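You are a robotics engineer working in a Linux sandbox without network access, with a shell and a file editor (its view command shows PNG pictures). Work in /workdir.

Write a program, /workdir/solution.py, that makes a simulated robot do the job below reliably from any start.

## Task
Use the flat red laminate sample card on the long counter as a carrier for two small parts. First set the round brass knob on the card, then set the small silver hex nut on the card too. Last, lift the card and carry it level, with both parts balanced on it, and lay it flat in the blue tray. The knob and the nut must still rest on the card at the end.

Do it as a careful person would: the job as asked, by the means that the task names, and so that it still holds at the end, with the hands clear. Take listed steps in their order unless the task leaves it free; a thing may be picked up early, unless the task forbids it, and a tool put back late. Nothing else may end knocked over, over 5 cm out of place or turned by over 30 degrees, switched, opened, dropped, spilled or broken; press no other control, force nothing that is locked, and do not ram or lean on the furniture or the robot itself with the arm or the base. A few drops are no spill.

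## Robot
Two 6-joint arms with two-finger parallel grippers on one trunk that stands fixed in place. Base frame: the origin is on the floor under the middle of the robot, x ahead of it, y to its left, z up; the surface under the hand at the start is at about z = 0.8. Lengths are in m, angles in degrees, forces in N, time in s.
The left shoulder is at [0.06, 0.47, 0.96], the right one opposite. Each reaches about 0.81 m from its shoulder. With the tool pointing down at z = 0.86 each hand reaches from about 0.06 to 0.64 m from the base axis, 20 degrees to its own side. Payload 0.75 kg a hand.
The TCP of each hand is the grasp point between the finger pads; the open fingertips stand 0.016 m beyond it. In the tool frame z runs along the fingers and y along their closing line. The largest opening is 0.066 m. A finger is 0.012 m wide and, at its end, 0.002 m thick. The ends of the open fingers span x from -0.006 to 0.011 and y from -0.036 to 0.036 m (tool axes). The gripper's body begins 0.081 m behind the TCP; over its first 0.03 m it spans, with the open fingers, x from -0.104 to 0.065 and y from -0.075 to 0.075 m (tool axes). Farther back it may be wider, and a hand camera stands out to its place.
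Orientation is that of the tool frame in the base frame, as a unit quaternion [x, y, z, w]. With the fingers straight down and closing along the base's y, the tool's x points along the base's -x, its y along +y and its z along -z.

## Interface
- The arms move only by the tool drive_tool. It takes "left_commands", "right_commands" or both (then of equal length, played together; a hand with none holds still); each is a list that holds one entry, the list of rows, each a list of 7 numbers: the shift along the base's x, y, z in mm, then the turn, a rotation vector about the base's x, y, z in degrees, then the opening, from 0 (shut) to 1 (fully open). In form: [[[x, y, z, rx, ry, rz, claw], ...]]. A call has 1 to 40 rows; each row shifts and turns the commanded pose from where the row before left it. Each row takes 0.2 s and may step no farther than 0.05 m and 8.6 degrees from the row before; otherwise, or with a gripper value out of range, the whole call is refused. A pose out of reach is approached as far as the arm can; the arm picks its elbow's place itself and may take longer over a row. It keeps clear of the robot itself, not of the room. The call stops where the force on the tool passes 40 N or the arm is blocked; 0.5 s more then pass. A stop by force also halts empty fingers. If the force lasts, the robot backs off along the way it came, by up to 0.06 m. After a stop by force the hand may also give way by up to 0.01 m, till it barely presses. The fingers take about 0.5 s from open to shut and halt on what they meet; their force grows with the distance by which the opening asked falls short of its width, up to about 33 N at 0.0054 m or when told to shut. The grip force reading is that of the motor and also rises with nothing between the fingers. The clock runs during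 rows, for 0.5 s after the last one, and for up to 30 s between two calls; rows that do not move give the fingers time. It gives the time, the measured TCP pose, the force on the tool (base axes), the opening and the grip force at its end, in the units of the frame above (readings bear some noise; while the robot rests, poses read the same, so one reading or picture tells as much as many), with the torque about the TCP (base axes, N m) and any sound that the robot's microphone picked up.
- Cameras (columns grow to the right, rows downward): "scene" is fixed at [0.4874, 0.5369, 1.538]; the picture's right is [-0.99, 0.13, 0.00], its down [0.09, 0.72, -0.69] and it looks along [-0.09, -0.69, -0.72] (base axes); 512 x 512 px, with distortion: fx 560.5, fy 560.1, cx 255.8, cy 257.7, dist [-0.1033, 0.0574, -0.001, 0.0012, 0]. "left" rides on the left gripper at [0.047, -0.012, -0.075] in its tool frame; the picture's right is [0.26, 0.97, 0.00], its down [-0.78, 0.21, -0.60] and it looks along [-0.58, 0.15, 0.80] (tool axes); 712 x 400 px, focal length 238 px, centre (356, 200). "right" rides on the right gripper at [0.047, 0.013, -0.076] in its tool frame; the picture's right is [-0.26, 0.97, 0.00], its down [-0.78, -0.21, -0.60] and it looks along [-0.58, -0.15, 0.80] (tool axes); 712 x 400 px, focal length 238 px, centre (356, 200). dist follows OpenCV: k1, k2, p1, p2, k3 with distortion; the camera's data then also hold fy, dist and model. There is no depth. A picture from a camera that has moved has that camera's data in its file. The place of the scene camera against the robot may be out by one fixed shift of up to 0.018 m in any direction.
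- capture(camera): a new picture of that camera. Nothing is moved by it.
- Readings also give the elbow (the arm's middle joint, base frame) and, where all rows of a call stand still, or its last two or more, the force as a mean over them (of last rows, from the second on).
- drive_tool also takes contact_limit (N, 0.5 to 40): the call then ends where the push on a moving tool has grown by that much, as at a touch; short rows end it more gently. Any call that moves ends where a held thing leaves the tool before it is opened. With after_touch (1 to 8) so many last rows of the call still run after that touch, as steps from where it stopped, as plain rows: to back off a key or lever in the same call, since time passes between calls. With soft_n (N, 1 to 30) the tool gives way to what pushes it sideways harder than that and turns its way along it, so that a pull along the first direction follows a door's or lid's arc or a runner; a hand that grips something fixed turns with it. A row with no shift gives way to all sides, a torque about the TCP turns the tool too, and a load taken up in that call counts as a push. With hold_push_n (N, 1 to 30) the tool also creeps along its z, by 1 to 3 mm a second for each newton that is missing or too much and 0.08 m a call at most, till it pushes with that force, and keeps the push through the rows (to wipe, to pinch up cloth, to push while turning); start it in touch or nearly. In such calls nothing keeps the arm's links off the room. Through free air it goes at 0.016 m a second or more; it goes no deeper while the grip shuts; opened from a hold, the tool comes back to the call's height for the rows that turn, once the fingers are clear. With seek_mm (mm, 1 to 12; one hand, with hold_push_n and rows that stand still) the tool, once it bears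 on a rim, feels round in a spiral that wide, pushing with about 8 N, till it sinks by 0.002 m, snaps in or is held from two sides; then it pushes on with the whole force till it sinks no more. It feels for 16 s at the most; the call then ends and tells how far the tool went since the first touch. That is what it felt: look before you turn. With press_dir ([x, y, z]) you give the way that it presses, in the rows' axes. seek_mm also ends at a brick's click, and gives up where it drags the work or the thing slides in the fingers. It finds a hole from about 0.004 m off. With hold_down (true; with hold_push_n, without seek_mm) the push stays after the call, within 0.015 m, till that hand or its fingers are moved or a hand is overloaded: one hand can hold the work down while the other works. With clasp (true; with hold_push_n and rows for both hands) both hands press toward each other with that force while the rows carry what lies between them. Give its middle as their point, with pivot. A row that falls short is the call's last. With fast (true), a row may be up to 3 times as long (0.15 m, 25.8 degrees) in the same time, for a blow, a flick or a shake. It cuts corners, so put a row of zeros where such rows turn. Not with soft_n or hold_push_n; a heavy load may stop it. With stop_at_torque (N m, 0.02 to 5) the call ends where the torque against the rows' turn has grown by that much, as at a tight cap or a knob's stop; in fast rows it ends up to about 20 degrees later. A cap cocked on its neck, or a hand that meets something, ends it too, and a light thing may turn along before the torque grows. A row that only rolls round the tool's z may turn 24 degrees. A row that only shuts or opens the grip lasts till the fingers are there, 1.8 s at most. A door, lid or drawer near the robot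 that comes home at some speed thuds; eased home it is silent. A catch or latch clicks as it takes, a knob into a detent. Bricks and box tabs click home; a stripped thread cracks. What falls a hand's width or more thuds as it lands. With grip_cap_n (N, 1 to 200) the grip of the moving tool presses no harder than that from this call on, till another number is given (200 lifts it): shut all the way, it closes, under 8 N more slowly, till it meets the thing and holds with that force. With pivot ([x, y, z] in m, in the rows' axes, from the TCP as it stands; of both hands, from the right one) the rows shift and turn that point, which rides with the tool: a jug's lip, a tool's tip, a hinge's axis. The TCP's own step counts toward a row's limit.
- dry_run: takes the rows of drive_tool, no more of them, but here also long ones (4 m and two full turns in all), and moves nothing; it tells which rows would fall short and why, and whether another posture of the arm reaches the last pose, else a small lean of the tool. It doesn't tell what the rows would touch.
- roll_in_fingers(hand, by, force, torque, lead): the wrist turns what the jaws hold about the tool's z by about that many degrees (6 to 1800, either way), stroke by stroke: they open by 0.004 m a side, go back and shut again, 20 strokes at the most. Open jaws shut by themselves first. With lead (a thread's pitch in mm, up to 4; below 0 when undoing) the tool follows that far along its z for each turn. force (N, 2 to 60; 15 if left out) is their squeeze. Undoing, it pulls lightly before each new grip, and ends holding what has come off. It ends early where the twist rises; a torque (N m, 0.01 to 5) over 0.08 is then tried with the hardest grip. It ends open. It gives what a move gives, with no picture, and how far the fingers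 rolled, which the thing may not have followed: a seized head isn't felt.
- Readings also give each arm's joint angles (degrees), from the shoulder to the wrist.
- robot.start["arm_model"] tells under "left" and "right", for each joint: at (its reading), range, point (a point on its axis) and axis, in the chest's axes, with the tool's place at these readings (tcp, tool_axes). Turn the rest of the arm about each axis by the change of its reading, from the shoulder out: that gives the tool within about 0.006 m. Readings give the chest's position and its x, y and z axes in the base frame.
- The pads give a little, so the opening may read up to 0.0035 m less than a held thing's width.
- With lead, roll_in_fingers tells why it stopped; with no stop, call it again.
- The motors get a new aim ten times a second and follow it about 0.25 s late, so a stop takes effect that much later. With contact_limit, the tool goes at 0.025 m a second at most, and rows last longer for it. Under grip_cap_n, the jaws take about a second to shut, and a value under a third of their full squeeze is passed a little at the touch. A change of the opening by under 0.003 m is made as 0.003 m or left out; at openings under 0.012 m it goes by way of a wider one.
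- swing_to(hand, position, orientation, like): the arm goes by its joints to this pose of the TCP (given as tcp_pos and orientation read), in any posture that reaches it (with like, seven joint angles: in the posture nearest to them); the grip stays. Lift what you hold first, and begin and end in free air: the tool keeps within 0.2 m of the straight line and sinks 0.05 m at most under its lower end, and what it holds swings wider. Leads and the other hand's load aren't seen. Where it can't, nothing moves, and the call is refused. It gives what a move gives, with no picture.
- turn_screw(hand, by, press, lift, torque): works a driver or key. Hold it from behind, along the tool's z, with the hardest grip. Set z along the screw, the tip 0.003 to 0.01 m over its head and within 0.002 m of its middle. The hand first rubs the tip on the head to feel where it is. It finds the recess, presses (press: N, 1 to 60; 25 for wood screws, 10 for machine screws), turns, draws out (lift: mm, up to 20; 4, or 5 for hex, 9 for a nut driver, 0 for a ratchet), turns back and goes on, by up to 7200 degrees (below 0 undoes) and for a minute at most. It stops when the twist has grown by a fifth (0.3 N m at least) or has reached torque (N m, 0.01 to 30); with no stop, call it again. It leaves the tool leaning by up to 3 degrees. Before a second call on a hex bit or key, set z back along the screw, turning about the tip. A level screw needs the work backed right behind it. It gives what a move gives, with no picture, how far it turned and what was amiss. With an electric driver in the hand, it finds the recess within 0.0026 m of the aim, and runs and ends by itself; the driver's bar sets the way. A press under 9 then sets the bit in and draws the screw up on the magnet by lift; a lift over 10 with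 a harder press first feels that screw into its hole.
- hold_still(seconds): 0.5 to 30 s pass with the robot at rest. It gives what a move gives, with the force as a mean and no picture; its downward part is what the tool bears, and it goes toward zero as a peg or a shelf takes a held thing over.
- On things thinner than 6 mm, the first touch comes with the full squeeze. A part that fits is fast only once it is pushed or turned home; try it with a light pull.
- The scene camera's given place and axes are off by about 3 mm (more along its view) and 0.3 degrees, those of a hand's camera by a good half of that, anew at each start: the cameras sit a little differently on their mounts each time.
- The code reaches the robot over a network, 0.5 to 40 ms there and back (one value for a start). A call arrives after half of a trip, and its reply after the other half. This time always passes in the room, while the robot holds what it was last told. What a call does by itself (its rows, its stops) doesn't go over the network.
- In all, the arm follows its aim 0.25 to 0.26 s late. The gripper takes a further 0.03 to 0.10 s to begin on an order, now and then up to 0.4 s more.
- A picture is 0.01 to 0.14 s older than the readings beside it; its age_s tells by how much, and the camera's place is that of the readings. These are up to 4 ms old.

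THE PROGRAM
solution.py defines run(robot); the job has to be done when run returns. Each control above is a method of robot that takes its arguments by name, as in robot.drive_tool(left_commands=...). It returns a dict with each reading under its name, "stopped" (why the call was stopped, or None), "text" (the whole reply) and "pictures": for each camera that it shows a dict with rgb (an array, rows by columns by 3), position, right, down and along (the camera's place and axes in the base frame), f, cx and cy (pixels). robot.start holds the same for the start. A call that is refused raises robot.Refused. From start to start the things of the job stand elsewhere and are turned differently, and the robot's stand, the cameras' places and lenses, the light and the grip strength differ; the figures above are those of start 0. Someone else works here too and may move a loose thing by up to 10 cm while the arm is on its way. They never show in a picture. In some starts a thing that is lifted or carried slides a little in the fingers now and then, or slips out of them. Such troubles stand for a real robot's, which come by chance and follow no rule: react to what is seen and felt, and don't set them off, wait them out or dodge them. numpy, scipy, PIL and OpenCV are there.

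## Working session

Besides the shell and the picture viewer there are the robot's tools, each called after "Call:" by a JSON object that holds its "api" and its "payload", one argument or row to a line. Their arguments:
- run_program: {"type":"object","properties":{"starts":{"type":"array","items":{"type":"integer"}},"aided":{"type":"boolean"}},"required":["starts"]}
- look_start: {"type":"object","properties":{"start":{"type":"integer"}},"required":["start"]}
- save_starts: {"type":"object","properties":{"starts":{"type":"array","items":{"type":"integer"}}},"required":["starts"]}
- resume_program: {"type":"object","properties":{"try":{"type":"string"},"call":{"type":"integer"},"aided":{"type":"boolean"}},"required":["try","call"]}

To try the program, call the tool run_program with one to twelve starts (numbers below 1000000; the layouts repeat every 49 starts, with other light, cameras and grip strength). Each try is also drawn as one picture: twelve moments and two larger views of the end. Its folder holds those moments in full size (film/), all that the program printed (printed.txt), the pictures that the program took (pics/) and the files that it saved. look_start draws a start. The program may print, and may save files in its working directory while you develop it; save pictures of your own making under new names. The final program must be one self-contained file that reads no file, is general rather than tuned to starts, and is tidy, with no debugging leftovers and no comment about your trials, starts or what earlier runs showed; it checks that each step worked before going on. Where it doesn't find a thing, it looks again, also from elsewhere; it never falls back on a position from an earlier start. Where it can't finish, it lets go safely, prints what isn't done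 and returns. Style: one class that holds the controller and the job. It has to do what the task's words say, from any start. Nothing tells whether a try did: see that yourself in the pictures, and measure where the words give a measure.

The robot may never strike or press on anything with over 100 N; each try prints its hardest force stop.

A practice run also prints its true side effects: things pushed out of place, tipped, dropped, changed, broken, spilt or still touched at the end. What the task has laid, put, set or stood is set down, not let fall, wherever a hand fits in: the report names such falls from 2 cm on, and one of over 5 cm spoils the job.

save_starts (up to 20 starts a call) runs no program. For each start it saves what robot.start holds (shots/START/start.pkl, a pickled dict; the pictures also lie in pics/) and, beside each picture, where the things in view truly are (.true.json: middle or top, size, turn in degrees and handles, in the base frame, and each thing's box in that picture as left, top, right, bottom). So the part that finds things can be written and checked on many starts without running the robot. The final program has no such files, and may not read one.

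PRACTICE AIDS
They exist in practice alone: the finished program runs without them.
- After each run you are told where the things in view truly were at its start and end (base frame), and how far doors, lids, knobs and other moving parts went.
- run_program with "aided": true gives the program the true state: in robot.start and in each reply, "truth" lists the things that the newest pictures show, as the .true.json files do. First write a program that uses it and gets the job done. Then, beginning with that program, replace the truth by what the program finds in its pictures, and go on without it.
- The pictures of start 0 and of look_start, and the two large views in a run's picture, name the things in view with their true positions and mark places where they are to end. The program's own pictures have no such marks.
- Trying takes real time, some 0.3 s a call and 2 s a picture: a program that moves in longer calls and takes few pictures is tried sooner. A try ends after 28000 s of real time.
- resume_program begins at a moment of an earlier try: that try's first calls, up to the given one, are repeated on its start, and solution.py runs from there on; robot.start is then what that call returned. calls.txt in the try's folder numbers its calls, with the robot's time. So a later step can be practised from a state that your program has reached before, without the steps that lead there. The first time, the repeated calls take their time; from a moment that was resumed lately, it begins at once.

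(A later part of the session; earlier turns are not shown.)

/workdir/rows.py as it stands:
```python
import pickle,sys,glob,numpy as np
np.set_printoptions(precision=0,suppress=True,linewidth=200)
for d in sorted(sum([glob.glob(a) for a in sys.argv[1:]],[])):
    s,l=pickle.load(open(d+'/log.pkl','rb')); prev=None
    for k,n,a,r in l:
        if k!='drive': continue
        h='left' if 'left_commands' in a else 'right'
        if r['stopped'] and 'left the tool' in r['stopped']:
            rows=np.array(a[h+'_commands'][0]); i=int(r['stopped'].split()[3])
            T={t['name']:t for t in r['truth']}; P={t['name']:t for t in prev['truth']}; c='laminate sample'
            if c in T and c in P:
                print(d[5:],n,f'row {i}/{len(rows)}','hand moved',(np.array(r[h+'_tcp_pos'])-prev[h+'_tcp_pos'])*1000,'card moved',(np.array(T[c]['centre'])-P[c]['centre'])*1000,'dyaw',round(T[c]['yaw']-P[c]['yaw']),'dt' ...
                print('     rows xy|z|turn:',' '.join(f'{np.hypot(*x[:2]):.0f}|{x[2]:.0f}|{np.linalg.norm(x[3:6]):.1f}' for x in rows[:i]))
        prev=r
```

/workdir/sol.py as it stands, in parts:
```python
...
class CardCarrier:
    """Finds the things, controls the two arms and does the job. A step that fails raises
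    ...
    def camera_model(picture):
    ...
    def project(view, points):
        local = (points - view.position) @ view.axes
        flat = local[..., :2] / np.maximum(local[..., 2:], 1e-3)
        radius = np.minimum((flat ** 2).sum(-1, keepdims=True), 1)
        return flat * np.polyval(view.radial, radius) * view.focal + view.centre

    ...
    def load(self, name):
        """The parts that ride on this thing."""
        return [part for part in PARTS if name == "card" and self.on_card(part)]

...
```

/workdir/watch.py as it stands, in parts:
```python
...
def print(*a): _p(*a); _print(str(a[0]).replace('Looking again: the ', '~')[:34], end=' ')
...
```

Call:
{"api": "run_program", "payload": {
  "starts": [37,38,48,5,19,59],
  "aided": true
}}

```text
start 37: the program ran to its end; ended at 232 s after 181 calls; force stops 0; side effects: none; picture: runs/019_start37/film.png
truly, at the start (base frame, m): cabinet knob middle [0.375, 0.104, 0.813], turned 82.0 degrees; laminate sample middle [0.545, -0.019, 0.803], turned 97.0 degrees; hex nut middle [0.586, 0.077, 0.803], turned -64.0 degrees; parts tray middle [0.417, -0.229, 0.82], turned 164.0 degrees; disc sander switch middle [0.426, 0.43, 0.871], slid to -0.0 (shut 0.0, open 0.012); disc sander middle [0.423, 0.436, 0.856], turned -58.0 degrees; masonry bit middle [0.72, 0.099, 0.805], turned -82.0 degrees
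truly, at the end (base frame, m): cabinet knob middle [0.43, -0.231, 0.823], turned 58.0 degrees; laminate sample middle [0.419, -0.243, 0.807], turned 59.0 degrees; hex nut middle [0.407, -0.267, 0.813], turned -147.0 degrees; parts tray middle [0.418, -0.228, 0.82], turned 164.0 degrees; disc sander switch middle [0.426, 0.43, 0.871], slid to -0.0 (shut 0.0, open 0.012); disc sander middle [0.423, 0.436, 0.856], turned -58.0 degrees
truly, parts that move: disc sander switch slides from 0 (shut) to 12 (open) mm: -0 at the start, -0 to -0 on the way, -0 at the end
T card (stage); T knob ; T nut ; T card ; Done: the card lies in the tray wi

start 38: the program ran to its end; ended at 233 s after 164 calls; force stops 0; side effects: none; picture: runs/019_start38/film.png
truly, at the start (base frame, m): cabinet knob middle [0.579, 0.121, 0.813], turned 131.0 degrees; laminate sample middle [0.508, 0.023, 0.803], turned 75.0 degrees; hex nut middle [0.609, -0.07, 0.803], turned 10.0 degrees; parts tray middle [0.537, -0.285, 0.82], turned 29.0 degrees; chalk line reel middle [0.373, 0.695, 0.813], turned -80.0 degrees; disc sander switch middle [0.426, 0.43, 0.871], slid to -0.0 (shut 0.0, open 0.012); disc sander middle [0.423, 0.436, 0.856], turned -58.0 degrees
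truly, at the end (base frame, m): cabinet knob middle [0.542, -0.278, 0.823], turned 139.0 degrees; laminate sample middle [0.539, -0.291, 0.807], turned 89.0 degrees; hex nut middle [0.535, -0.321, 0.813], turned 16.0 degrees; parts tray middle [0.537, -0.285, 0.82], turned 29.0 degrees; disc sander switch middle [0.426, 0.43, 0.871], slid to -0.0 (shut 0.0, open 0.012); disc sander middle [0.423, 0.436, 0.856], turned -58.0 degrees
truly, parts that move: disc sander switch slides from 0 (shut) to 12 (open) mm: -0 at the start, -0 to -0 on the way, -0 at the end
T knob ; T nut ; T card ;    STOP ~card slipped out of the fingers. T nut ; T card ; Done: the card lies in the tray wi

start 48: the program ran to its end; ended at 160 s after 88 calls; force stops 0; side effects: none; picture: runs/019_start48/film.png
truly, at the start (base frame, m): cabinet knob middle [0.434, 0.177, 0.813], turned 161.0 degrees; laminate sample middle [0.55, -0.091, 0.803], turned -21.0 degrees; hex nut middle [0.454, -0.043, 0.803], turned -83.0 degrees; parts tray middle [0.492, -0.355, 0.82], turned 156.0 degrees; disc sander switch middle [0.376, 0.38, 0.871], slid to -0.0 (shut 0.0, open 0.012); disc sander middle [0.373, 0.386, 0.856], turned -58.0 degrees; masonry bit middle [0.67, 0.049, 0.805], turned -82.0 degrees
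truly, at the end (base frame, m): cabinet knob middle [0.434, 0.177, 0.813], turned 161.0 degrees; laminate sample middle [0.425, -0.022, 0.807], turned 20.0 degrees; parts tray middle [0.492, -0.355, 0.82], turned 156.0 degrees; disc sander switch middle [0.376, 0.38, 0.871], slid to -0.0 (shut 0.0, open 0.012); disc sander middle [0.373, 0.386, 0.856], turned -58.0 degrees
truly, parts that move: disc sander switch slides from 0 (shut) to 12 (open) mm: -0 at the start, -0 to -0 on the way, -0 at the end
T card (stage);    STOP ~card slipped out of the fingers. ~nut is nowhere to be seen. ~nut is nowhere to be seen. ~nut is nowhere to be seen. Not done: the knob is not seen res Not done: the nut is not seen rest Not done: the loaded card is not s

start 5: the program ran to its end; ended at 176 s after 135 calls; force stops 0; side effects: none; picture: runs/019_start5/film.png
truly, at the start (base frame, m): cabinet knob middle [0.413, 0.159, 0.813], turned -29.0 degrees; laminate sample middle [0.434, -0.029, 0.803], turned -83.0 degrees; hex nut middle [0.512, -0.007, 0.803], turned -62.0 degrees; parts tray middle [0.475, -0.322, 0.82], turned 28.0 degrees; disc sander middle [0.423, 0.436, 0.856], turned -58.0 degrees
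truly, at the end (base frame, m): cabinet knob middle [0.465, -0.323, 0.823], turned -160.0 degrees; laminate sample middle [0.474, -0.312, 0.807], turned -133.0 degrees; hex nut middle [0.493, -0.293, 0.813], turned -110.0 degrees; parts tray middle [0.477, -0.322, 0.82], turned 28.0 degrees; disc sander switch middle [0.426, 0.43, 0.871], slid to -0.0 (shut 0.0, open 0.012); disc sander middle [0.423, 0.436, 0.856], turned -58.0 degrees
truly, parts that move: disc sander switch slides from 0 (shut) to 12 (open) mm: -0 at the start, -0 to -0 on the way, -0 at the end
T knob ; T nut ; T card ; Done: the card lies in the tray wi

start 19: the program ran to its end; ended at 195 s after 144 calls; force stops 0; side effects: none; picture: runs/019_start19/film.png
truly, at the start (base frame, m): cabinet knob middle [0.438, 0.123, 0.813], turned 36.0 degrees; laminate sample middle [0.306, -0.147, 0.803], turned 154.0 degrees; hex nut middle [0.505, -0.075, 0.803], turned -37.0 degrees; parts tray middle [0.397, -0.376, 0.82], turned -125.0 degrees; disc sander switch middle [0.376, 0.33, 0.871], slid to -0.0 (shut 0.0, open 0.012); disc sander middle [0.373, 0.336, 0.856], turned -58.0 degrees; masonry bit middle [0.67, -0.001, 0.805], turned -82.0 degrees
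truly, at the end (base frame, m): cabinet knob middle [0.389, -0.374, 0.823], turned -24.0 degrees; laminate sample middle [0.407, -0.375, 0.807], turned -180.0 degrees; hex nut middle [0.428, -0.375, 0.813], turned -48.0 degrees; parts tray middle [0.397, -0.376, 0.82], turned -125.0 degrees; disc sander switch middle [0.376, 0.33, 0.871], slid to -0.0 (shut 0.0, open 0.012); disc sander middle [0.373, 0.336, 0.856], turned -58.0 degrees
truly, parts that move: disc sander switch slides from 0 (shut) to 12 (open) mm: -0 at the start, -0 to -0 on the way, -0 at the end
T knob ; T nut ; ~nut is not where it was. T nut ; T card ; Done: the card lies in the tray wi

start 59: the program ran to its end; ended at 178 s after 135 calls; force stops 0; side effects: none; picture: runs/019_start59/film.png
truly, at the start (base frame, m): cabinet knob middle [0.347, 0.023, 0.813], turned 54.0 degrees; laminate sample middle [0.334, -0.079, 0.803], turned 28.0 degrees; hex nut middle [0.546, 0.003, 0.803], turned -76.0 degrees; parts tray middle [0.514, -0.244, 0.82], turned 74.0 degrees; masonry bit middle [0.67, 0.099, 0.805], turned -82.0 degrees; disc sander middle [0.373, 0.436, 0.856], turned -58.0 degrees
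truly, at the end (base frame, m): cabinet knob middle [0.52, -0.237, 0.823], turned 54.0 degrees; laminate sample middle [0.505, -0.246, 0.807], turned 32.0 degrees; hex nut middle [0.483, -0.259, 0.813], turned -43.0 degrees; parts tray middle [0.515, -0.243, 0.82], turned 74.0 degrees; disc sander switch middle [0.376, 0.43, 0.871], slid to -0.0 (shut 0.0, open 0.012); disc sander middle [0.373, 0.436, 0.856], turned -58.0 degrees
truly, parts that move: disc sander switch slides from 0 (shut) to 12 (open) mm: -0 at the start, -0 to -0 on the way, -0 at the end
T knob ; T nut ; T card ; Done: the card lies in the tray wi
```

```bash
cd /workdir && cat > pairs.py <<'E'
import pickle,sys,glob,numpy as np,cv2
ims=[]
for d in sorted(glob.glob(sys.argv[1])):
    S=pickle.load(open(d+'/shots.pkl','rb'))
    for i,a in enumerate(S):
        if a[0]!='grip' or a[1]!='card': continue
        b=S[i+1] if i+1<len(S) and S[i+1][0]=='end' else None
        im=a[4].copy()
        if b is not None:
            im=b[4].copy(); cs,_=cv2.findContours(np.uint8(a[5]),cv2.RETR_EXTERNAL,cv2.CHAIN_APPROX_NONE)
            cv2.drawContours(im,[c for c in cs if len(c)>60],-1,(0,255,0),1)
        im=np.ascontiguousarray(im[20:290,230:520,::-1]); im=cv2.resize(im,None,fx=1.25,fy=1.25,interpolation=cv2.INTER_CUBIC)
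        cv2.putText(im,f"{d[14:]} {a[3]} {'kept' if b is not None else 'LOST'}",(4,16),0,.55,(0,255,255),1); ims.append(im)
while len(ims)%4: ims.append(0*ims[0])
cv2.imwrite('m.jpg',np.vstack([np.hstack(ims[i:i+4]) for i in range(0,len(ims),4)]),[1,92])
E
python3 pairs.py 'runs/019*'; python3 rows.py 'runs/019*'
```

```text
019_start38 112 row 10/20 hand moved [  13. -149.   47.] card moved [  12. -106.   -8.] dyaw 9 dt 3.1
     rows xy|z|turn: 19|-6|1.4 17|-1|1.5 17|-2|1.7 17|-1|1.5 17|-1|1.5 17|11|1.6 17|15|1.6 17|15|1.6 17|-1|1.5 17|-1|1.5
019_start48 39 row 13/16 hand moved [-146.   78.   -2.] card moved [-124.   68.  -12.] dyaw 41 dt 3.6
     rows xy|z|turn: 15|-7|3.8 13|-0|3.4 14|11|3.4 13|-0|3.4 13|-0|3.4 13|-0|3.4 13|-0|3.4 13|-0|3.4 13|-0|3.4 13|-0|3.4 13|-0|3.4 13|-0|3.4 14|-38|4.2
```

View /workdir/m.jpg

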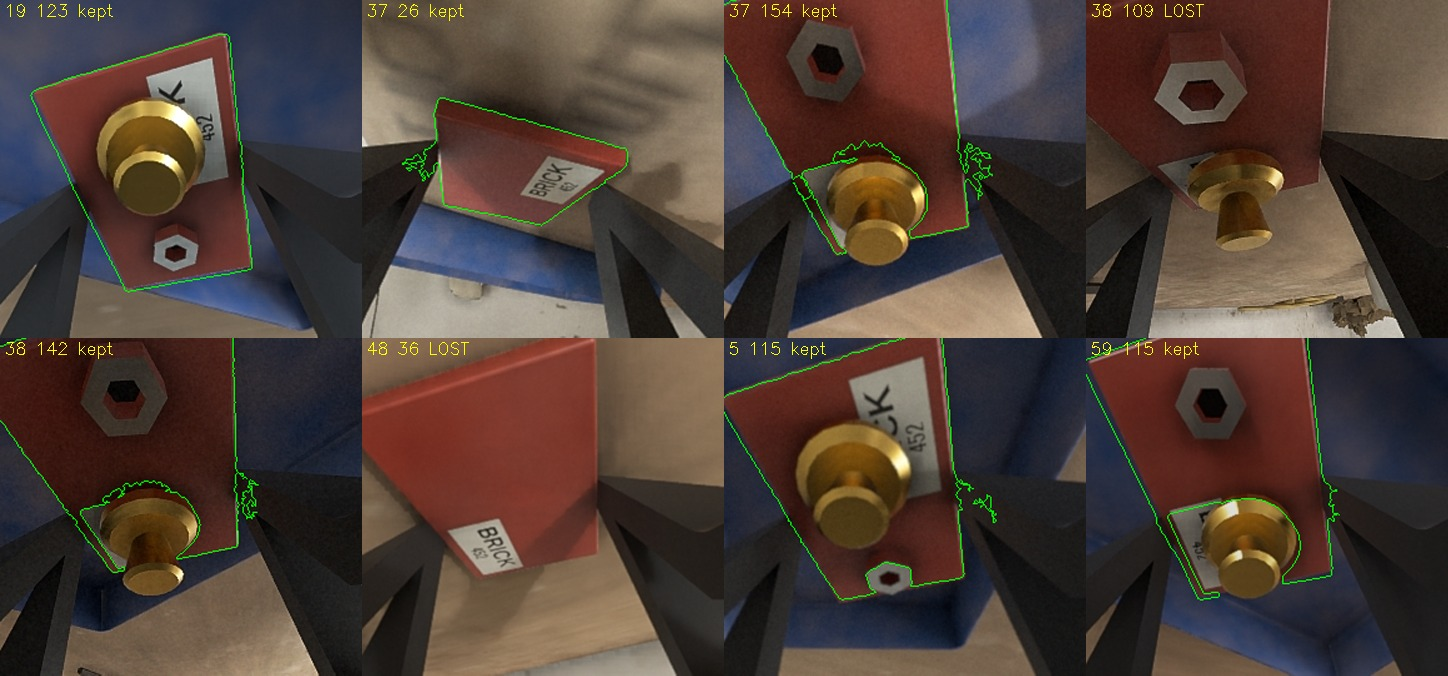

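```bash
cd /workdir && python3 - <<'E'
import json,pickle,glob,numpy as np,cv2
for t in json.load(open('shots/0/pics/000_scene.true.json'))['things']:
    if t['name'] in('hex nut','cabinet knob','laminate sample','parts tray'): print(t)
ims=[]
for d in sorted(glob.glob('runs/019*')):
    S=pickle.load(open(d+'/shots.pkl','rb'))
    for a in S:
        if a[1]=='nut':
            x=356+(-30 if a[2]=='right' else 0)
            im=cv2.resize(np.ascontiguousarray(a[4][105:195,x-35:x+65,::-1]),None,fx=2.8,fy=2.8,interpolation=cv2.INTER_CUBIC)
            cv2.putText(im,f"{d[14:]} {a[0]}",(4,16),0,.55,(0,255,255),1); ims.append(im)
while len(ims)%5: ims.append(0*ims[0])
cv2.imwrite('m.jpg',np.vstack([np.hstack(ims[i:i+5]) for i in range(0,len(ims),5)]),[1,92])
E
grep -h GRIP runs/01[3-9]*/trace.txt | awk '{print $2}' | sort | uniq -c | awk '$2<"w2"{printf "%s:%s ",$2,$1}'
```

```text
{'name': 'cabinet knob', 'centre': [0.406, 0.182, 0.813], 'size': [0.032, 0.032, 0.026], 'yaw': -100.0, 'tilt': 0, 'foot_top_z': [0.8, 0.826], 'box': [267, 420, 290, 444]}
{'name': 'laminate sample', 'centre': [0.421, -0.024, 0.803], 'size': [0.085, 0.055, 0.006], 'yaw': 12.0, 'tilt': 0, 'foot_top_z': [0.8, 0.806], 'box': [218, 298, 279, 338]}
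{'name': 'hex nut', 'centre': [0.626, 0.072, 0.803], 'size': [0.018, 0.016, 0.007], 'yaw': -150.0, 'tilt': 0, 'foot_top_z': [0.8, 0.807], 'box': [113, 376, 126, 389]}
{'name': 'parts tray', 'centre': [0.625, -0.299, 0.82], 'size': [0.26, 0.16, 0.04], 'yaw': 95.0, 'tilt': 0, 'foot_top_z': [0.8, 0.84], 'box': [80, 157, 175, 270]}
w0.0:2 w14.0:1 w14.1:1 w14.2:2 w14.3:5 w14.4:5 w14.5:2 w14.6:8 w14.7:5 w14.8:1 w14.9:11 w15.0:7 w15.1:5 w15.2:2 w15.4:2 w15.5:2 w15.6:6 w15.8:4 w15.9:1 w16.0:1 w16.1:2 w16.3:3 w16.4:2 w16.6:2 w16.7:5 w16.8:31 w16.9:16 w17.0:8 w17.1:1 
```

View /workdir/m.jpg

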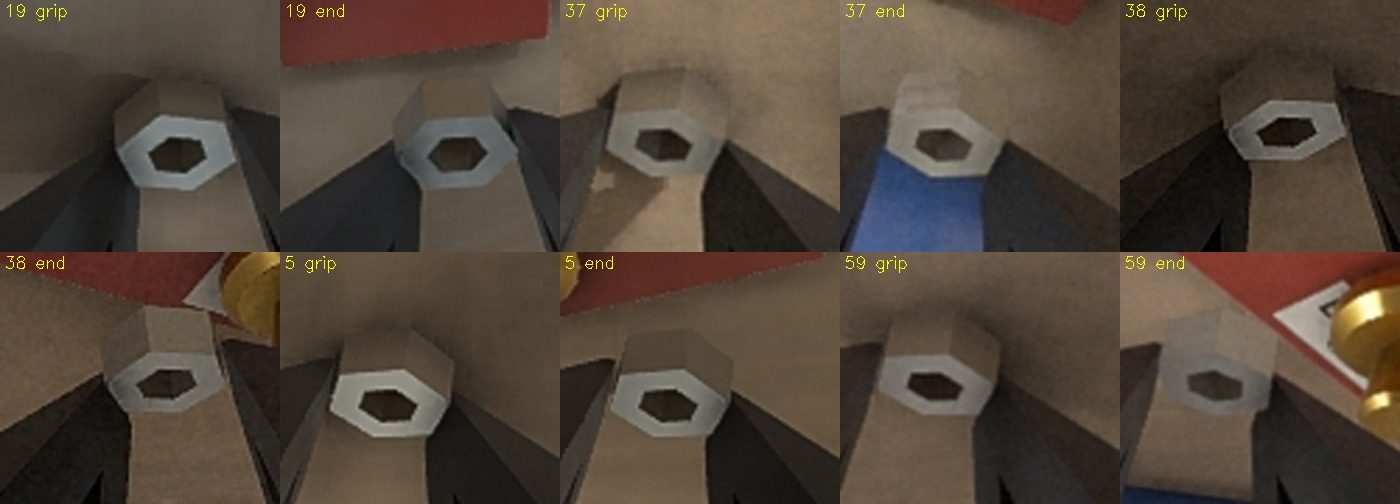

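```bash
cd /workdir && cat > edge.py <<'E'
import pickle,sys,glob,numpy as np,cv2
from sol import *
ims=[]
for d in sorted(sum([glob.glob(a) for a in sys.argv[1:]],[])):
    s,l=pickle.load(open(d+'/log.pkl','rb')); c=0
    for k,n,a,r in l:
        if k!='cap': continue
        t=r['T'].get('hex nut'); p=r['pictures'][a['camera']]
        if not t or not 60<t['tilt']<120: continue
        v=CardCarrier.camera_model(p); px=CardCarrier.project(v,np.array(t['centre'])); dist=np.linalg.norm(v.position-t['centre'])
        H,W=p['rgb'].shape[:2]
        if not(20<px[0]<W-20 and 10<px[1]<(H if a['camera']=='scene' else 260)): continue
        if a['camera']=='scene' and c>0: continue
        c+=1
        if c>4: break
        r_=int(0.05*v.focal[0]/dist); im=cv2.getRectSubPix(np.ascontiguousarray(p['rgb'][...,::-1]),(2*r_,2*r_),tuple(map(float,px)))
        im=cv2.resize(im,(230,230),interpolation=cv2.INTER_CUBIC); cv2.putText(im,f"{d[6:].replace('_start',':')} {n} {a['camera'][0]} {dist*100:.0f}cm",(3,14),0,.45,(0,255,255),1); ims.append(im)
while len(ims)%6: ims.append(0*ims[0])
cv2.imwrite('m.jpg',np.vstack([np.hstack(ims[i:i+6]) for i in range(0,len(ims),6)]),[1,92])
E
python3 edge.py 'runs/017*' 'runs/018_start59'
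```

```text
(no output)
```

View /workdir/m.jpg

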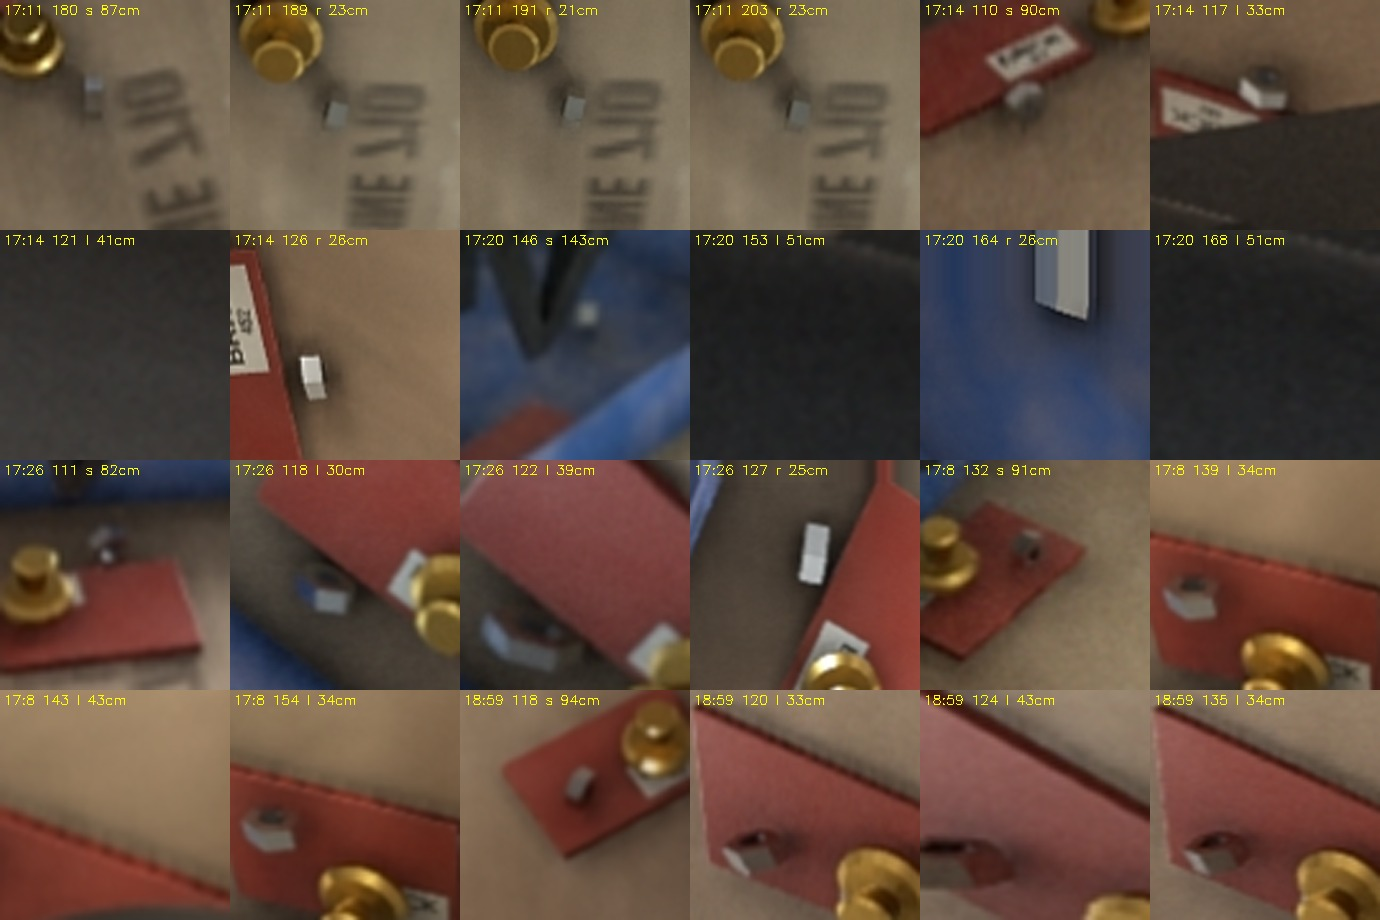

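```bash
cd /workdir && head -8 runs/018_start59/calls.txt | cut -c1-160; for d in 018_start59 017_start8 017_start26 017_start14 017_start11 019_start48 017_start22 017_start7; do echo $d $(grep -n "scene" runs/$d/calls.txt | awk '{printf "%s(%s) ",$1,$2}' | cut -c1-260); grep -A4 slipped runs/$d/trace.txt | grep " 120\. " | cut -c1-14 | tr '\n' ' '; echo; done
```

```text
1 3.0 s drive_tool
2 5.9 s drive_tool
3 5.9 s capture
4 12.3 s drive_tool
5 12.3 s capture
6 16.0 s drive_tool
7 16.0 s capture
8 20.4 s drive_tool
018_start59
  117 t164 r g 
017_start8
  136 t179 r g 
017_start26
  115 t154 r g 
017_start14
  114 t164 r g 
017_start11
  147 t200 r g   184 t253 r g 
019_start48
  43 t68 r go  
017_start22
  118 t165 r g 
017_start7
  112 t158 r g   162 t228 r g 
```

```bash
cd /workdir; ls; wc -l sol.py dev.py; sed -n 1,380p sol.py
```

```text
an1.py
an2.py
an3.py
an4.py
an5.py
an6.py
an7.py
cards.py
col.py
dev.py
devq.py
drop.py
e1.py
e2.py
e3.py
e_left.png
e_right.png
edge.py
ex2lib.py
exlib.py
inj.py
kin.py
lag.pkl
lagdata.py
lagfit.py
lagfit2.py
lagfit3.py
lg.py
lst.py
m.jpg
m.png
m0.jpg
m12.jpg
m24.jpg
m36.jpg
m48.jpg
mock.py
mont.py
moves.py
nutf.pkl
obs.pkl
pairs.py
pics
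place.py
rel.py
rel2.py
rows.py
runs
shots
slides.py
slips.py
soft.py
sol.py
sol_v1.py
sol_v2.py
sol_v3.py
sol_v4.py
sol_v5.py
solution.py
start0
t.py
t1.py
t2.py
t3.py
t4.py
t5.py
t6.py
t7.py
t8.py
vis0.py
vis1.py
watch.py
 1053 sol.py
   53 dev.py
 1106 total
"""Set a brass knob and a hex nut on the red card, then carry the card level into the blue tray.

Lengths are in metres and angles in radians. A hand pose is [x, y, z, heading, tilt]: x, y is the
place of the pads, z the height of the fingertips, and the fingers lean by tilt toward heading.
The closing line is always level, so a thing set down with the tilt it was taken with lies flat.
"""
from types import SimpleNamespace as Record

import cv2
import numpy as np
from scipy.linalg import block_diag
from scipy.ndimage import map_coordinates
from scipy.spatial.transform import Rotation

DEG = np.pi / 180
UP = np.array([0, 0, 1.0, 0, 0])
COUNTER = 0.8
TRAY_FLOOR = 0.004
SIDES = {"left": 1, "right": -1}
PARTS = ("knob", "nut")
JOB = ("tray", "card") + PARTS

# half: half sizes of the footprint; corners: of that footprint (4 is a rectangle);
# layers: (scale, height) of the outline that the cameras see; cell: step of the search grid;
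# tolerance: of its edges in pixels; margin: how far the hand keeps from it;
# fit: the cost of gripping it askew, which repeats with symmetry.
SHAPES = {
    "card": Record(half=(0.0425, 0.0275), corners=4, height=0.006, layers=((1, 0), (1, 0.006)),
                   cell=0.002, turns=np.arange(0, 180, 5) * DEG, tolerance=0.7, margin=0.012,
                   fit=1e3, symmetry=np.pi, opening=0.066, shut=0.046, grip_height=0, widths=(0.049, 0.058)),
    "knob": Record(half=(0.016, 0.016), corners=36, height=0.026,
                   layers=((1, 0), (1, 0.0055), (0.8, 0.0085)),
                   cell=0.0015, turns=[0], tolerance=1.5, margin=0.012, certain=0.7,
                   fit=0, symmetry=np.pi, opening=0.05, shut=0, grip_height=0.0145, widths=(0.008, 0.019)),
    "nut": Record(half=(0.0092, 0.0092), corners=6, height=0.007, layers=((1, 0.007),),
                  cell=0.001, turns=[0], tolerance=0.9, margin=0.012, certain=0.8,
                  fit=10, symmetry=np.pi / 3, opening=0.034, shut=0, grip_height=0, widths=(0.011, 0.02)),
    "tray": Record(half=(0.13, 0.08), corners=4, height=0.04, layers=((1, 0), (1, 0.04)),
                   cell=0.004, turns=np.arange(0, 180, 4) * DEG, tolerance=1.5, margin=0.025),
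    "sander": Record(half=(0.061, 0.061), corners=36, height=0.118, layers=((1, 0.112),),
                     cell=0.004, turns=[0], margin=0.05),
}
SLOTS = {"knob": -0.018, "nut": 0.026}
WEIGHTS = {"card": 4, "knob": 6, "nut": 1}

# The hand, in tool axes. FINGER is the outline of one finger, with y counted from its pad.
FULL_OPENING = 0.066
PAD = np.array([0.0045, 0, 0.0125])
TIP = np.array([0.0085, 0, 0.018])
FINGER = np.array([[0.0148, 0.0162, -0.0154], [0.0085, 0.0024, 0.0163], [0.0085, 0, 0.0163],
                   [-0.001, 0, 0.0163], [-0.0191, 0.005, -0.0334]])
FINGER_BACK = np.array([[8.5, 2, 18], [-1, 2, 18], [10, 5, 8], [-4, 4, 8], [12, 9, 0], [-7, 6, 0],
                        [15, 16, -15], [-12, 10, -15], [18, 24, -33], [-19, 16, -33],
                        [22, 30, -55], [-25, 30, -55]]) / 1000
BODY = np.array([[x, y, z] for x in (-0.104, -0.02, 0.065) for y in (-0.075, -0.025, 0.025, 0.075)
                 for z in (-0.081, -0.125, -0.17)])
UPPER_ARM, FOREARM, WRIST = 0.306, 0.3, 0.2
EASY_REACH, LONG_REACH, FULL_REACH = 0.54, 0.583, 0.598
TILTS = np.arange(0, 51, 5) * DEG
HEADINGS = np.arange(0, 360, 15) * DEG

# The joints: how far their zeros may be off, and how far they trail their command.
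ZERO_SPREAD = np.array([1.2, 0.9, 0.9, 3.0, 2.5, 1.5]) * DEG
PLAY = np.array([0.1, 0.25, 0.25, 0.5, 0.5, 0.4]) * DEG
FRICTION = np.array([0.15, 0.15, 0.4, 0.1, 0.19, 0.17]) * DEG
FRICTION_PER_LEVER = np.array([0, 2.0, 0, 0, 0, 0]) * DEG
SAG_PER_LEVER = np.array([0, 2.6, 1.45, 0, 0.9, 0]) * DEG

CRUISE, SKIM, HEADROOM = COUNTER + 0.15, COUNTER + 0.01, 0.014
WIDE_LOOK, FAR_LOOK, NEAR_LOOK = 0.22, 0.1, 0.035
SWEEP = [("left", 0.42, 0.05), ("left", 0.58, 0.12), ("left", 0.42, 0.22), ("right", 0.56, -0.08),
         ("right", 0.38, -0.1), ("right", 0.45, -0.3)]
STAGES = [np.array([x, y]) for x in np.arange(0.38, 0.5, 0.035) for y in np.arange(-4, 5) * 0.03]
EDGE_SAMPLES = 120
ROUNDS = 20


class CardCarrier:
    """Finds the things, controls the two arms and does the job. A step that fails raises
    RuntimeError; the job then looks at everything again and goes on from what it sees."""

    def __init__(self, robot):
        self.robot = robot
        self.reading = robot.start
        self.arms = {hand: self.build_arm(hand) for hand in SIDES}
        self.colours = {camera: self.counter_colour(picture)
                        for camera, picture in robot.start["pictures"].items()}
        self.things = {}
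        self.mirages, self.setbacks, self.attempt = [], [], None
        self.scene_shift, self.mapped = np.zeros(2), False
        self.plain_end = 0

    # ---------------------------------------------------------------- kinematics

    def build_arm(self, hand):
        start = self.robot.start
        model, picture = start["arm_model"][hand], start["pictures"][hand]
        chest = np.array(start["chest position"])
        joints = [i for i, axis in enumerate(model["axis"]) if any(axis)]
        axes = np.array(model["axis"])[joints]
        points = np.array(model["point"])[joints] + chest
        position, turn = self.tool_reading(hand)
        camera = self.camera_model(picture)
        arm = Record(
            hand=hand, axes=axes / np.linalg.norm(axes, axis=1, keepdims=True), points=points,
            shoulder=points[1], home=np.radians(model["at"])[joints],
            limits=np.radians(model["range"])[joints].T, tcp=model["tcp"] + chest,
            tool=Rotation.from_matrix(np.transpose(model["tool_axes"])).as_matrix(),
            lens_position=(camera.position - position) @ turn, lens_axes=turn.T @ camera.axes,
            lens_shift=None, zeros=np.zeros(6), spread=np.diag(ZERO_SPREAD ** 2),
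            trail=np.zeros(6), opening=FULL_OPENING, parked=False,
            held=None, grip=None, refuge=None)
        arm.joints = self.inverse(arm, position, turn, arm.home)
        arm.command = self.command_for(arm, arm.joints, 0)
        arm.goal = self.hand_pose(arm)
        return arm

    def tool_reading(self, hand):
        return (np.array(self.reading[hand + "_tcp_pos"]),
                Rotation.from_quat(self.reading[hand + "_orientation"]).as_matrix())

    @staticmethod
    def forward(arm, joints):
        """The tool's position, axes and Jacobian at these joint angles."""
        turn, shift, axes, points = np.eye(3), np.zeros(3), [], []
        for axis, point, angle in zip(arm.axes, arm.points, joints - arm.home):
            axes.append(turn @ axis)
            points.append(turn @ point + shift)
            step = cv2.Rodrigues(axis * angle)[0]
            shift = shift + turn @ (point - step @ point)
            turn = turn @ step
        position = turn @ arm.tcp + shift
        jacobian = np.hstack([np.cross(axes, position - points), axes]).T
        return position, turn @ arm.tool, jacobian

    def inverse(self, arm, position, turn, joints):
        for _ in range(80):
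            here, axes, jacobian = self.forward(arm, joints)
            error = np.r_[position - here, Rotation.from_matrix(turn @ axes.T).as_rotvec()]
            if np.abs(error).max() < 2e-5:
                return joints
            step = np.linalg.solve(jacobian.T @ jacobian + 1e-6 * np.eye(6), jacobian.T @ error)
            joints = np.clip(joints + step / max(1, np.abs(step).max() / 0.3), *arm.limits)
        raise RuntimeError(f"the {arm.hand} arm cannot take the pose")

    @staticmethod
    def tool_frame(pose):
        """The TCP and the tool's axes for a hand pose or an array of them."""
        angles = np.stack([pose[..., 3], np.pi - pose[..., 4]], -1)
        turn = Rotation.from_euler("ZY", angles).as_matrix()
        inset = np.concatenate([(turn @ PAD)[..., :2], (turn @ TIP)[..., 2:]], -1)
        return pose[..., :3] - inset, turn

    def hand_pose(self, arm):
        """Where the hand truly is, as far as the readings and the learnt joint zeros tell."""
        position, turn, _ = self.forward(arm, arm.joints + arm.zeros)
        heading = self.heading(arm, np.arctan2(-turn[0, 1], turn[1, 1]))
        return np.r_[(position + turn @ PAD)[:2], (position + turn @ TIP)[2], heading,
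                     np.arcsin(-turn[2, 0])]

    def heading(self, arm, angle):
        """The same direction, counted so that the wrist never has to turn the long way round."""
        ahead = -SIDES[arm.hand] * np.pi / 4
        return ahead + self.wrapped(angle - ahead)

    def backed(self, pose, distance):
        """The pose drawn back along the fingers, so that the hand's camera sees its spot."""
        return pose - np.r_[self.tool_frame(pose)[1] @ [0.25 * distance, 0, distance], 0, 0]

    @staticmethod
    def wrapped(angle, period=2 * np.pi):
        return (angle + period / 2) % period - period / 2

    # ---------------------------------------------------------------- motion

    def command_for(self, arm, joints, way):
        """The tool pose to ask for, so that joints which are going this way stop at these angles."""
        lever = self.forward(arm, joints)[2][2]
        lead = way * (FRICTION + FRICTION_PER_LEVER * np.abs(lever)) + SAG_PER_LEVER * lever
        return self.forward(arm, joints + lead + arm.trail)[:2]

    def send(self, arm, steps, openings=()):
        """Plays the steps, updates the arm's joints and returns why it was stopped, if it was."""
        openings = np.r_[openings, [arm.opening] * (len(steps) - len(openings))]
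        rows = np.c_[steps, np.clip(openings / FULL_OPENING, 0, 1)].tolist()
        before = arm.joints
        for first in range(0, len(rows), 40):
            self.reading = self.robot.drive_tool(**{arm.hand + "_commands": [rows[first:first + 40]]})
            if self.reading["stopped"]:
                break
        seed = np.radians(np.delete(self.reading[arm.hand + "_joint angles"], 2))
        arm.joints = self.inverse(arm, *self.tool_reading(arm.hand), seed)
        arm.spread += np.diag(PLAY ** 2 * min(1, np.abs(arm.joints - before).max() / (30 * DEG)))
        if self.reading["stopped"]:
            arm.command = self.command_for(arm, arm.joints, 0)
            arm.goal = self.hand_pose(arm)
        return self.reading["stopped"]

    def waypoints(self, arm, poses, pace):
        """Joint readings along straight paths of the wrist, kept within the arm's reach."""
        joints, path = arm.joints + arm.zeros, []
        for start, end in zip([arm.goal] + poses, poses):
            change = np.abs(end - start)
            count = int(max(np.linalg.norm(change[:3]), change[3:].max() / 4) / pace)
            shares = np.linspace(0, 1, count + 2)[:, None]
            positions, turns = self.tool_frame(start + shares * (end - start))
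            wrists = positions - WRIST * turns[..., 2] - arm.shoulder
            wrists = wrists[0] + shares * (wrists[-1] - wrists[0])
            room = np.sqrt(FULL_REACH ** 2 - wrists[:, 2] ** 2)
            wrists[:, :2] *= np.minimum(1, room / np.hypot(*wrists.T[:2]))[:, None]
            for wrist, turn in zip(wrists[1:], turns[1:]):
                joints = self.inverse(arm, arm.shoulder + wrist + WRIST * turn[:, 2], turn, joints)
                path.append(joints - arm.zeros)
        return path

    def follow(self, arm, path):
        """Drives the joints along a path; returns why the arm was stopped, if it was."""
        steps, last, way = [], arm.joints, np.zeros(6)
        for joints in path:
            going = np.abs(joints - last) > 0.08 * DEG
            way, last = np.where(going, np.sign(joints - last), way), np.where(going, joints, last)
            position, turn = self.command_for(arm, joints, way)
            shift = 1000 * (position - arm.command[0])
            spin = Rotation.from_matrix(turn @ arm.command[1].T).as_rotvec(degrees=True)
            count = 1 + int(max(np.linalg.norm(shift) / 45, np.linalg.norm(spin) / 8))
            steps += [np.r_[shift, spin] / count] * count
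            arm.command = position, turn
        stopped = self.send(arm, steps + [np.zeros(6)])
        if arm.held and not self.holds(arm):
            raise RuntimeError(f"the {arm.held} slipped out of the fingers")
        return stopped

    def move(self, arm, *poses, pace=0.03, free=True):
        """Moves through the poses by about pace a row. In free air, the error at the end corrects
        the next lead. A stretched arm's friction reads as a force, so it may go on after a stop."""
        arm.parked, poses = False, list(poses)
        for _ in range(4):
            path, arm.goal = self.waypoints(arm, poses, pace), poses[-1].copy()
            if not self.follow(arm, path):
                break
            position, turn = self.tool_reading(arm.hand)
            if np.linalg.norm(position - WRIST * turn[:, 2] - arm.shoulder) < EASY_REACH:
                raise RuntimeError(f"the {arm.hand} arm ran into something")
            pace = min(pace, 0.01)
            poses = poses[np.argmin([np.abs(pose - arm.goal)[:3].sum() for pose in poses]):]
        else:
            raise RuntimeError(f"the {arm.hand} arm is blocked")
        if free:
            error = path[-1] - arm.joints
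            if arm.goal[2] < CRUISE and self.forward(arm, arm.joints)[2][2] @ error < -0.012:
                raise RuntimeError(f"something holds the {arm.hand} hand up")
            arm.trail += 0.35 * np.clip(error, -DEG, DEG)

    def set_fingers(self, arm, *openings):
        """Leads the fingers through these openings, one a row, and gives them time to get there."""
        if openings != (arm.opening,):
            arm.opening = openings[-1]
            if self.send(arm, np.zeros((len(openings) + 3, 6)), openings[:-1]):
                self.send(arm, np.zeros((4, 6)))

    def holds(self, arm):
        low, high = SHAPES[arm.held].widths
        return (low < self.reading[arm.hand + "_width"] < high
                and self.reading[arm.hand + "_finger_force"] > 8)

    def travel(self, arm, pose, distance):
        """Brings an empty hand, over everything on the counter, to that distance from the pose."""
        for other in self.arms.values():
            if other is not arm:
                self.park(other)
        target = self.backed(pose, distance)
        if np.linalg.norm((target - arm.goal) * [1, 1, 0, 0.1, 0]) > 0.08:
            self.rise(arm)
            above = self.backed(pose, max(distance, FAR_LOOK))
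            if above[2] < CRUISE:
                self.move(arm, above + (CRUISE - above[2]) * UP)
        self.move(arm, target, pace=0.02)

    def rise(self, arm):
        missing = CRUISE - arm.goal[2]
        if missing > 0.005:
            pose = self.backed(arm.goal, 0.7 * missing)
            self.move(arm, pose + (CRUISE - pose[2]) * UP, pace=0.02)

    def park(self, arm):
        if not arm.parked:
            side = SIDES[arm.hand]
            self.rise(arm)
            self.move(arm, np.array([0.12, 0.22 * side, COUNTER + 0.22, -70 * DEG * side, 0]))
            arm.parked = True

    def touch_down(self, arm, pose):
        """Lowers the hand in short steps till it is held up, then takes the push off it.
        Returns how far above the pose that was."""
        self.move(arm, pose + 0.016 * UP, pace=0.012)
        self.move(arm, pose + 0.009 * UP, pace=0.004)
        behind = 0
        for height in np.arange(0.006, -0.025, -0.003):
            self.move(arm, pose + height * UP, pace=0.004, free=False)
            reached = self.hand_pose(arm)[2] - pose[2]
            if behind > 0.003 and reached - height > 0.006:
                self.follow(arm, [arm.joints])
                arm.goal[2] = pose[2] + reached
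                return reached
            behind = reached - height
        raise RuntimeError("nothing bears the hand where the surface should be")

    # ---------------------------------------------------------------- pictures

    @staticmethod
    def camera_model(picture):
        axes = np.transpose([picture["right"], picture["down"], picture["along"]])
        dist = picture.get("dist", np.zeros(5))
        return Record(position=np.array(picture["position"]),
                      axes=Rotation.from_matrix(axes).as_matrix(),
                      focal=np.array([picture["f"], picture.get("fy", picture["f"])]),
                      centre=np.array([picture["cx"], picture["cy"]]),
                      radial=[dist[4], dist[1], dist[0], 1])

    @staticmethod
    def project(view, points):
        local = (points - view.position) @ view.axes
        flat = local[..., :2] / np.maximum(local[..., 2:], 1e-3)
        radius = np.minimum((flat ** 2).sum(-1, keepdims=True), 1)
        return flat * np.polyval(view.radial, radius) * view.focal + view.centre

    @staticmethod
    def sample(image, pixels):
        """The image's values at these pixels; zero outside it."""
        return cv2.remap(np.float32(image), np.float32(pixels), None, cv2.INTER_LINEAR)

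    @staticmethod
    def chroma(rgb):
        """Redness, yellowness and brightness, as logarithms that shade does not change."""
        level = np.log(cv2.GaussianBlur(np.float32(rgb), (0, 0), 0.8) + 4)
        return np.dstack([level[..., 0] - level[..., 1], level[..., 1] - level[..., 2],
                          level[..., 1]])

    @staticmethod
    def plane(xs, ys, height):
        return np.stack(np.meshgrid(xs, ys, height), -1)[:, :, 0]

    def counter_colour(self, picture):
        """The commonest warm colour where the counter is; all others are judged against it."""
        grid = self.plane(np.linspace(0.35, 0.75, 40), np.linspace(-0.4, 0.4, 60), COUNTER)
        seen = self.sample(self.chroma(picture["rgb"]),
                           self.project(self.camera_model(picture), grid)).reshape(-1, 3)
        seen = seen[(seen[:, 2] > 3.9) & (np.abs(seen[:, 0] - seen[:, 1]) < 0.3), :2]
        seen = seen[seen.sum(1) > np.percentile(seen.sum(1), 90) - 0.15]
        return np.r_[np.median(seen, 0), 0]

    def look(self, camera):
        picture = self.robot.capture(camera=camera)["pictures"][camera]
        view = self.camera_model(picture)
        view.rgb, view.arm = np.float32(picture["rgb"]), self.arms.get(camera)
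        red, yellow, view.level = np.moveaxis(self.chroma(view.rgb) - self.colours[camera], -1, 0)
        view.warmth = red + yellow
        view.masks = {
            "counter": (view.warmth > -0.2) & (np.abs(red - yellow) < 0.13) & (view.level > 3.7),
            "card": (red - yellow > 0.19) & (red > 0) & (view.level > 3),
            "knob": (yellow > 0.3) & (yellow - red > 0.2),
            "tray": view.warmth < -0.5,
            "sander": (np.abs(red - yellow - 0.21) < 0.13) & (view.warmth > -0.25)}
        if view.arm:
            arm = view.arm
            turn = view.axes @ arm.lens_axes.T
            view.joints = self.inverse(arm, view.position - turn @ arm.lens_position, turn,
                                       arm.joints)
            if arm.lens_shift is None:
                arm.lens_shift = self.lens_shift(view)
            self.aim(view, arm.zeros)
        else:
            view.position[:2] += self.scene_shift
        return view

    def aim(self, view, zeros):
        """Puts a hand's camera where it is if the joints' zeros are these."""
        arm = view.arm
        position, turn, _ = self.forward(arm, view.joints + zeros)
        view.position = position + turn @ (arm.lens_position + arm.lens_shift)
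```

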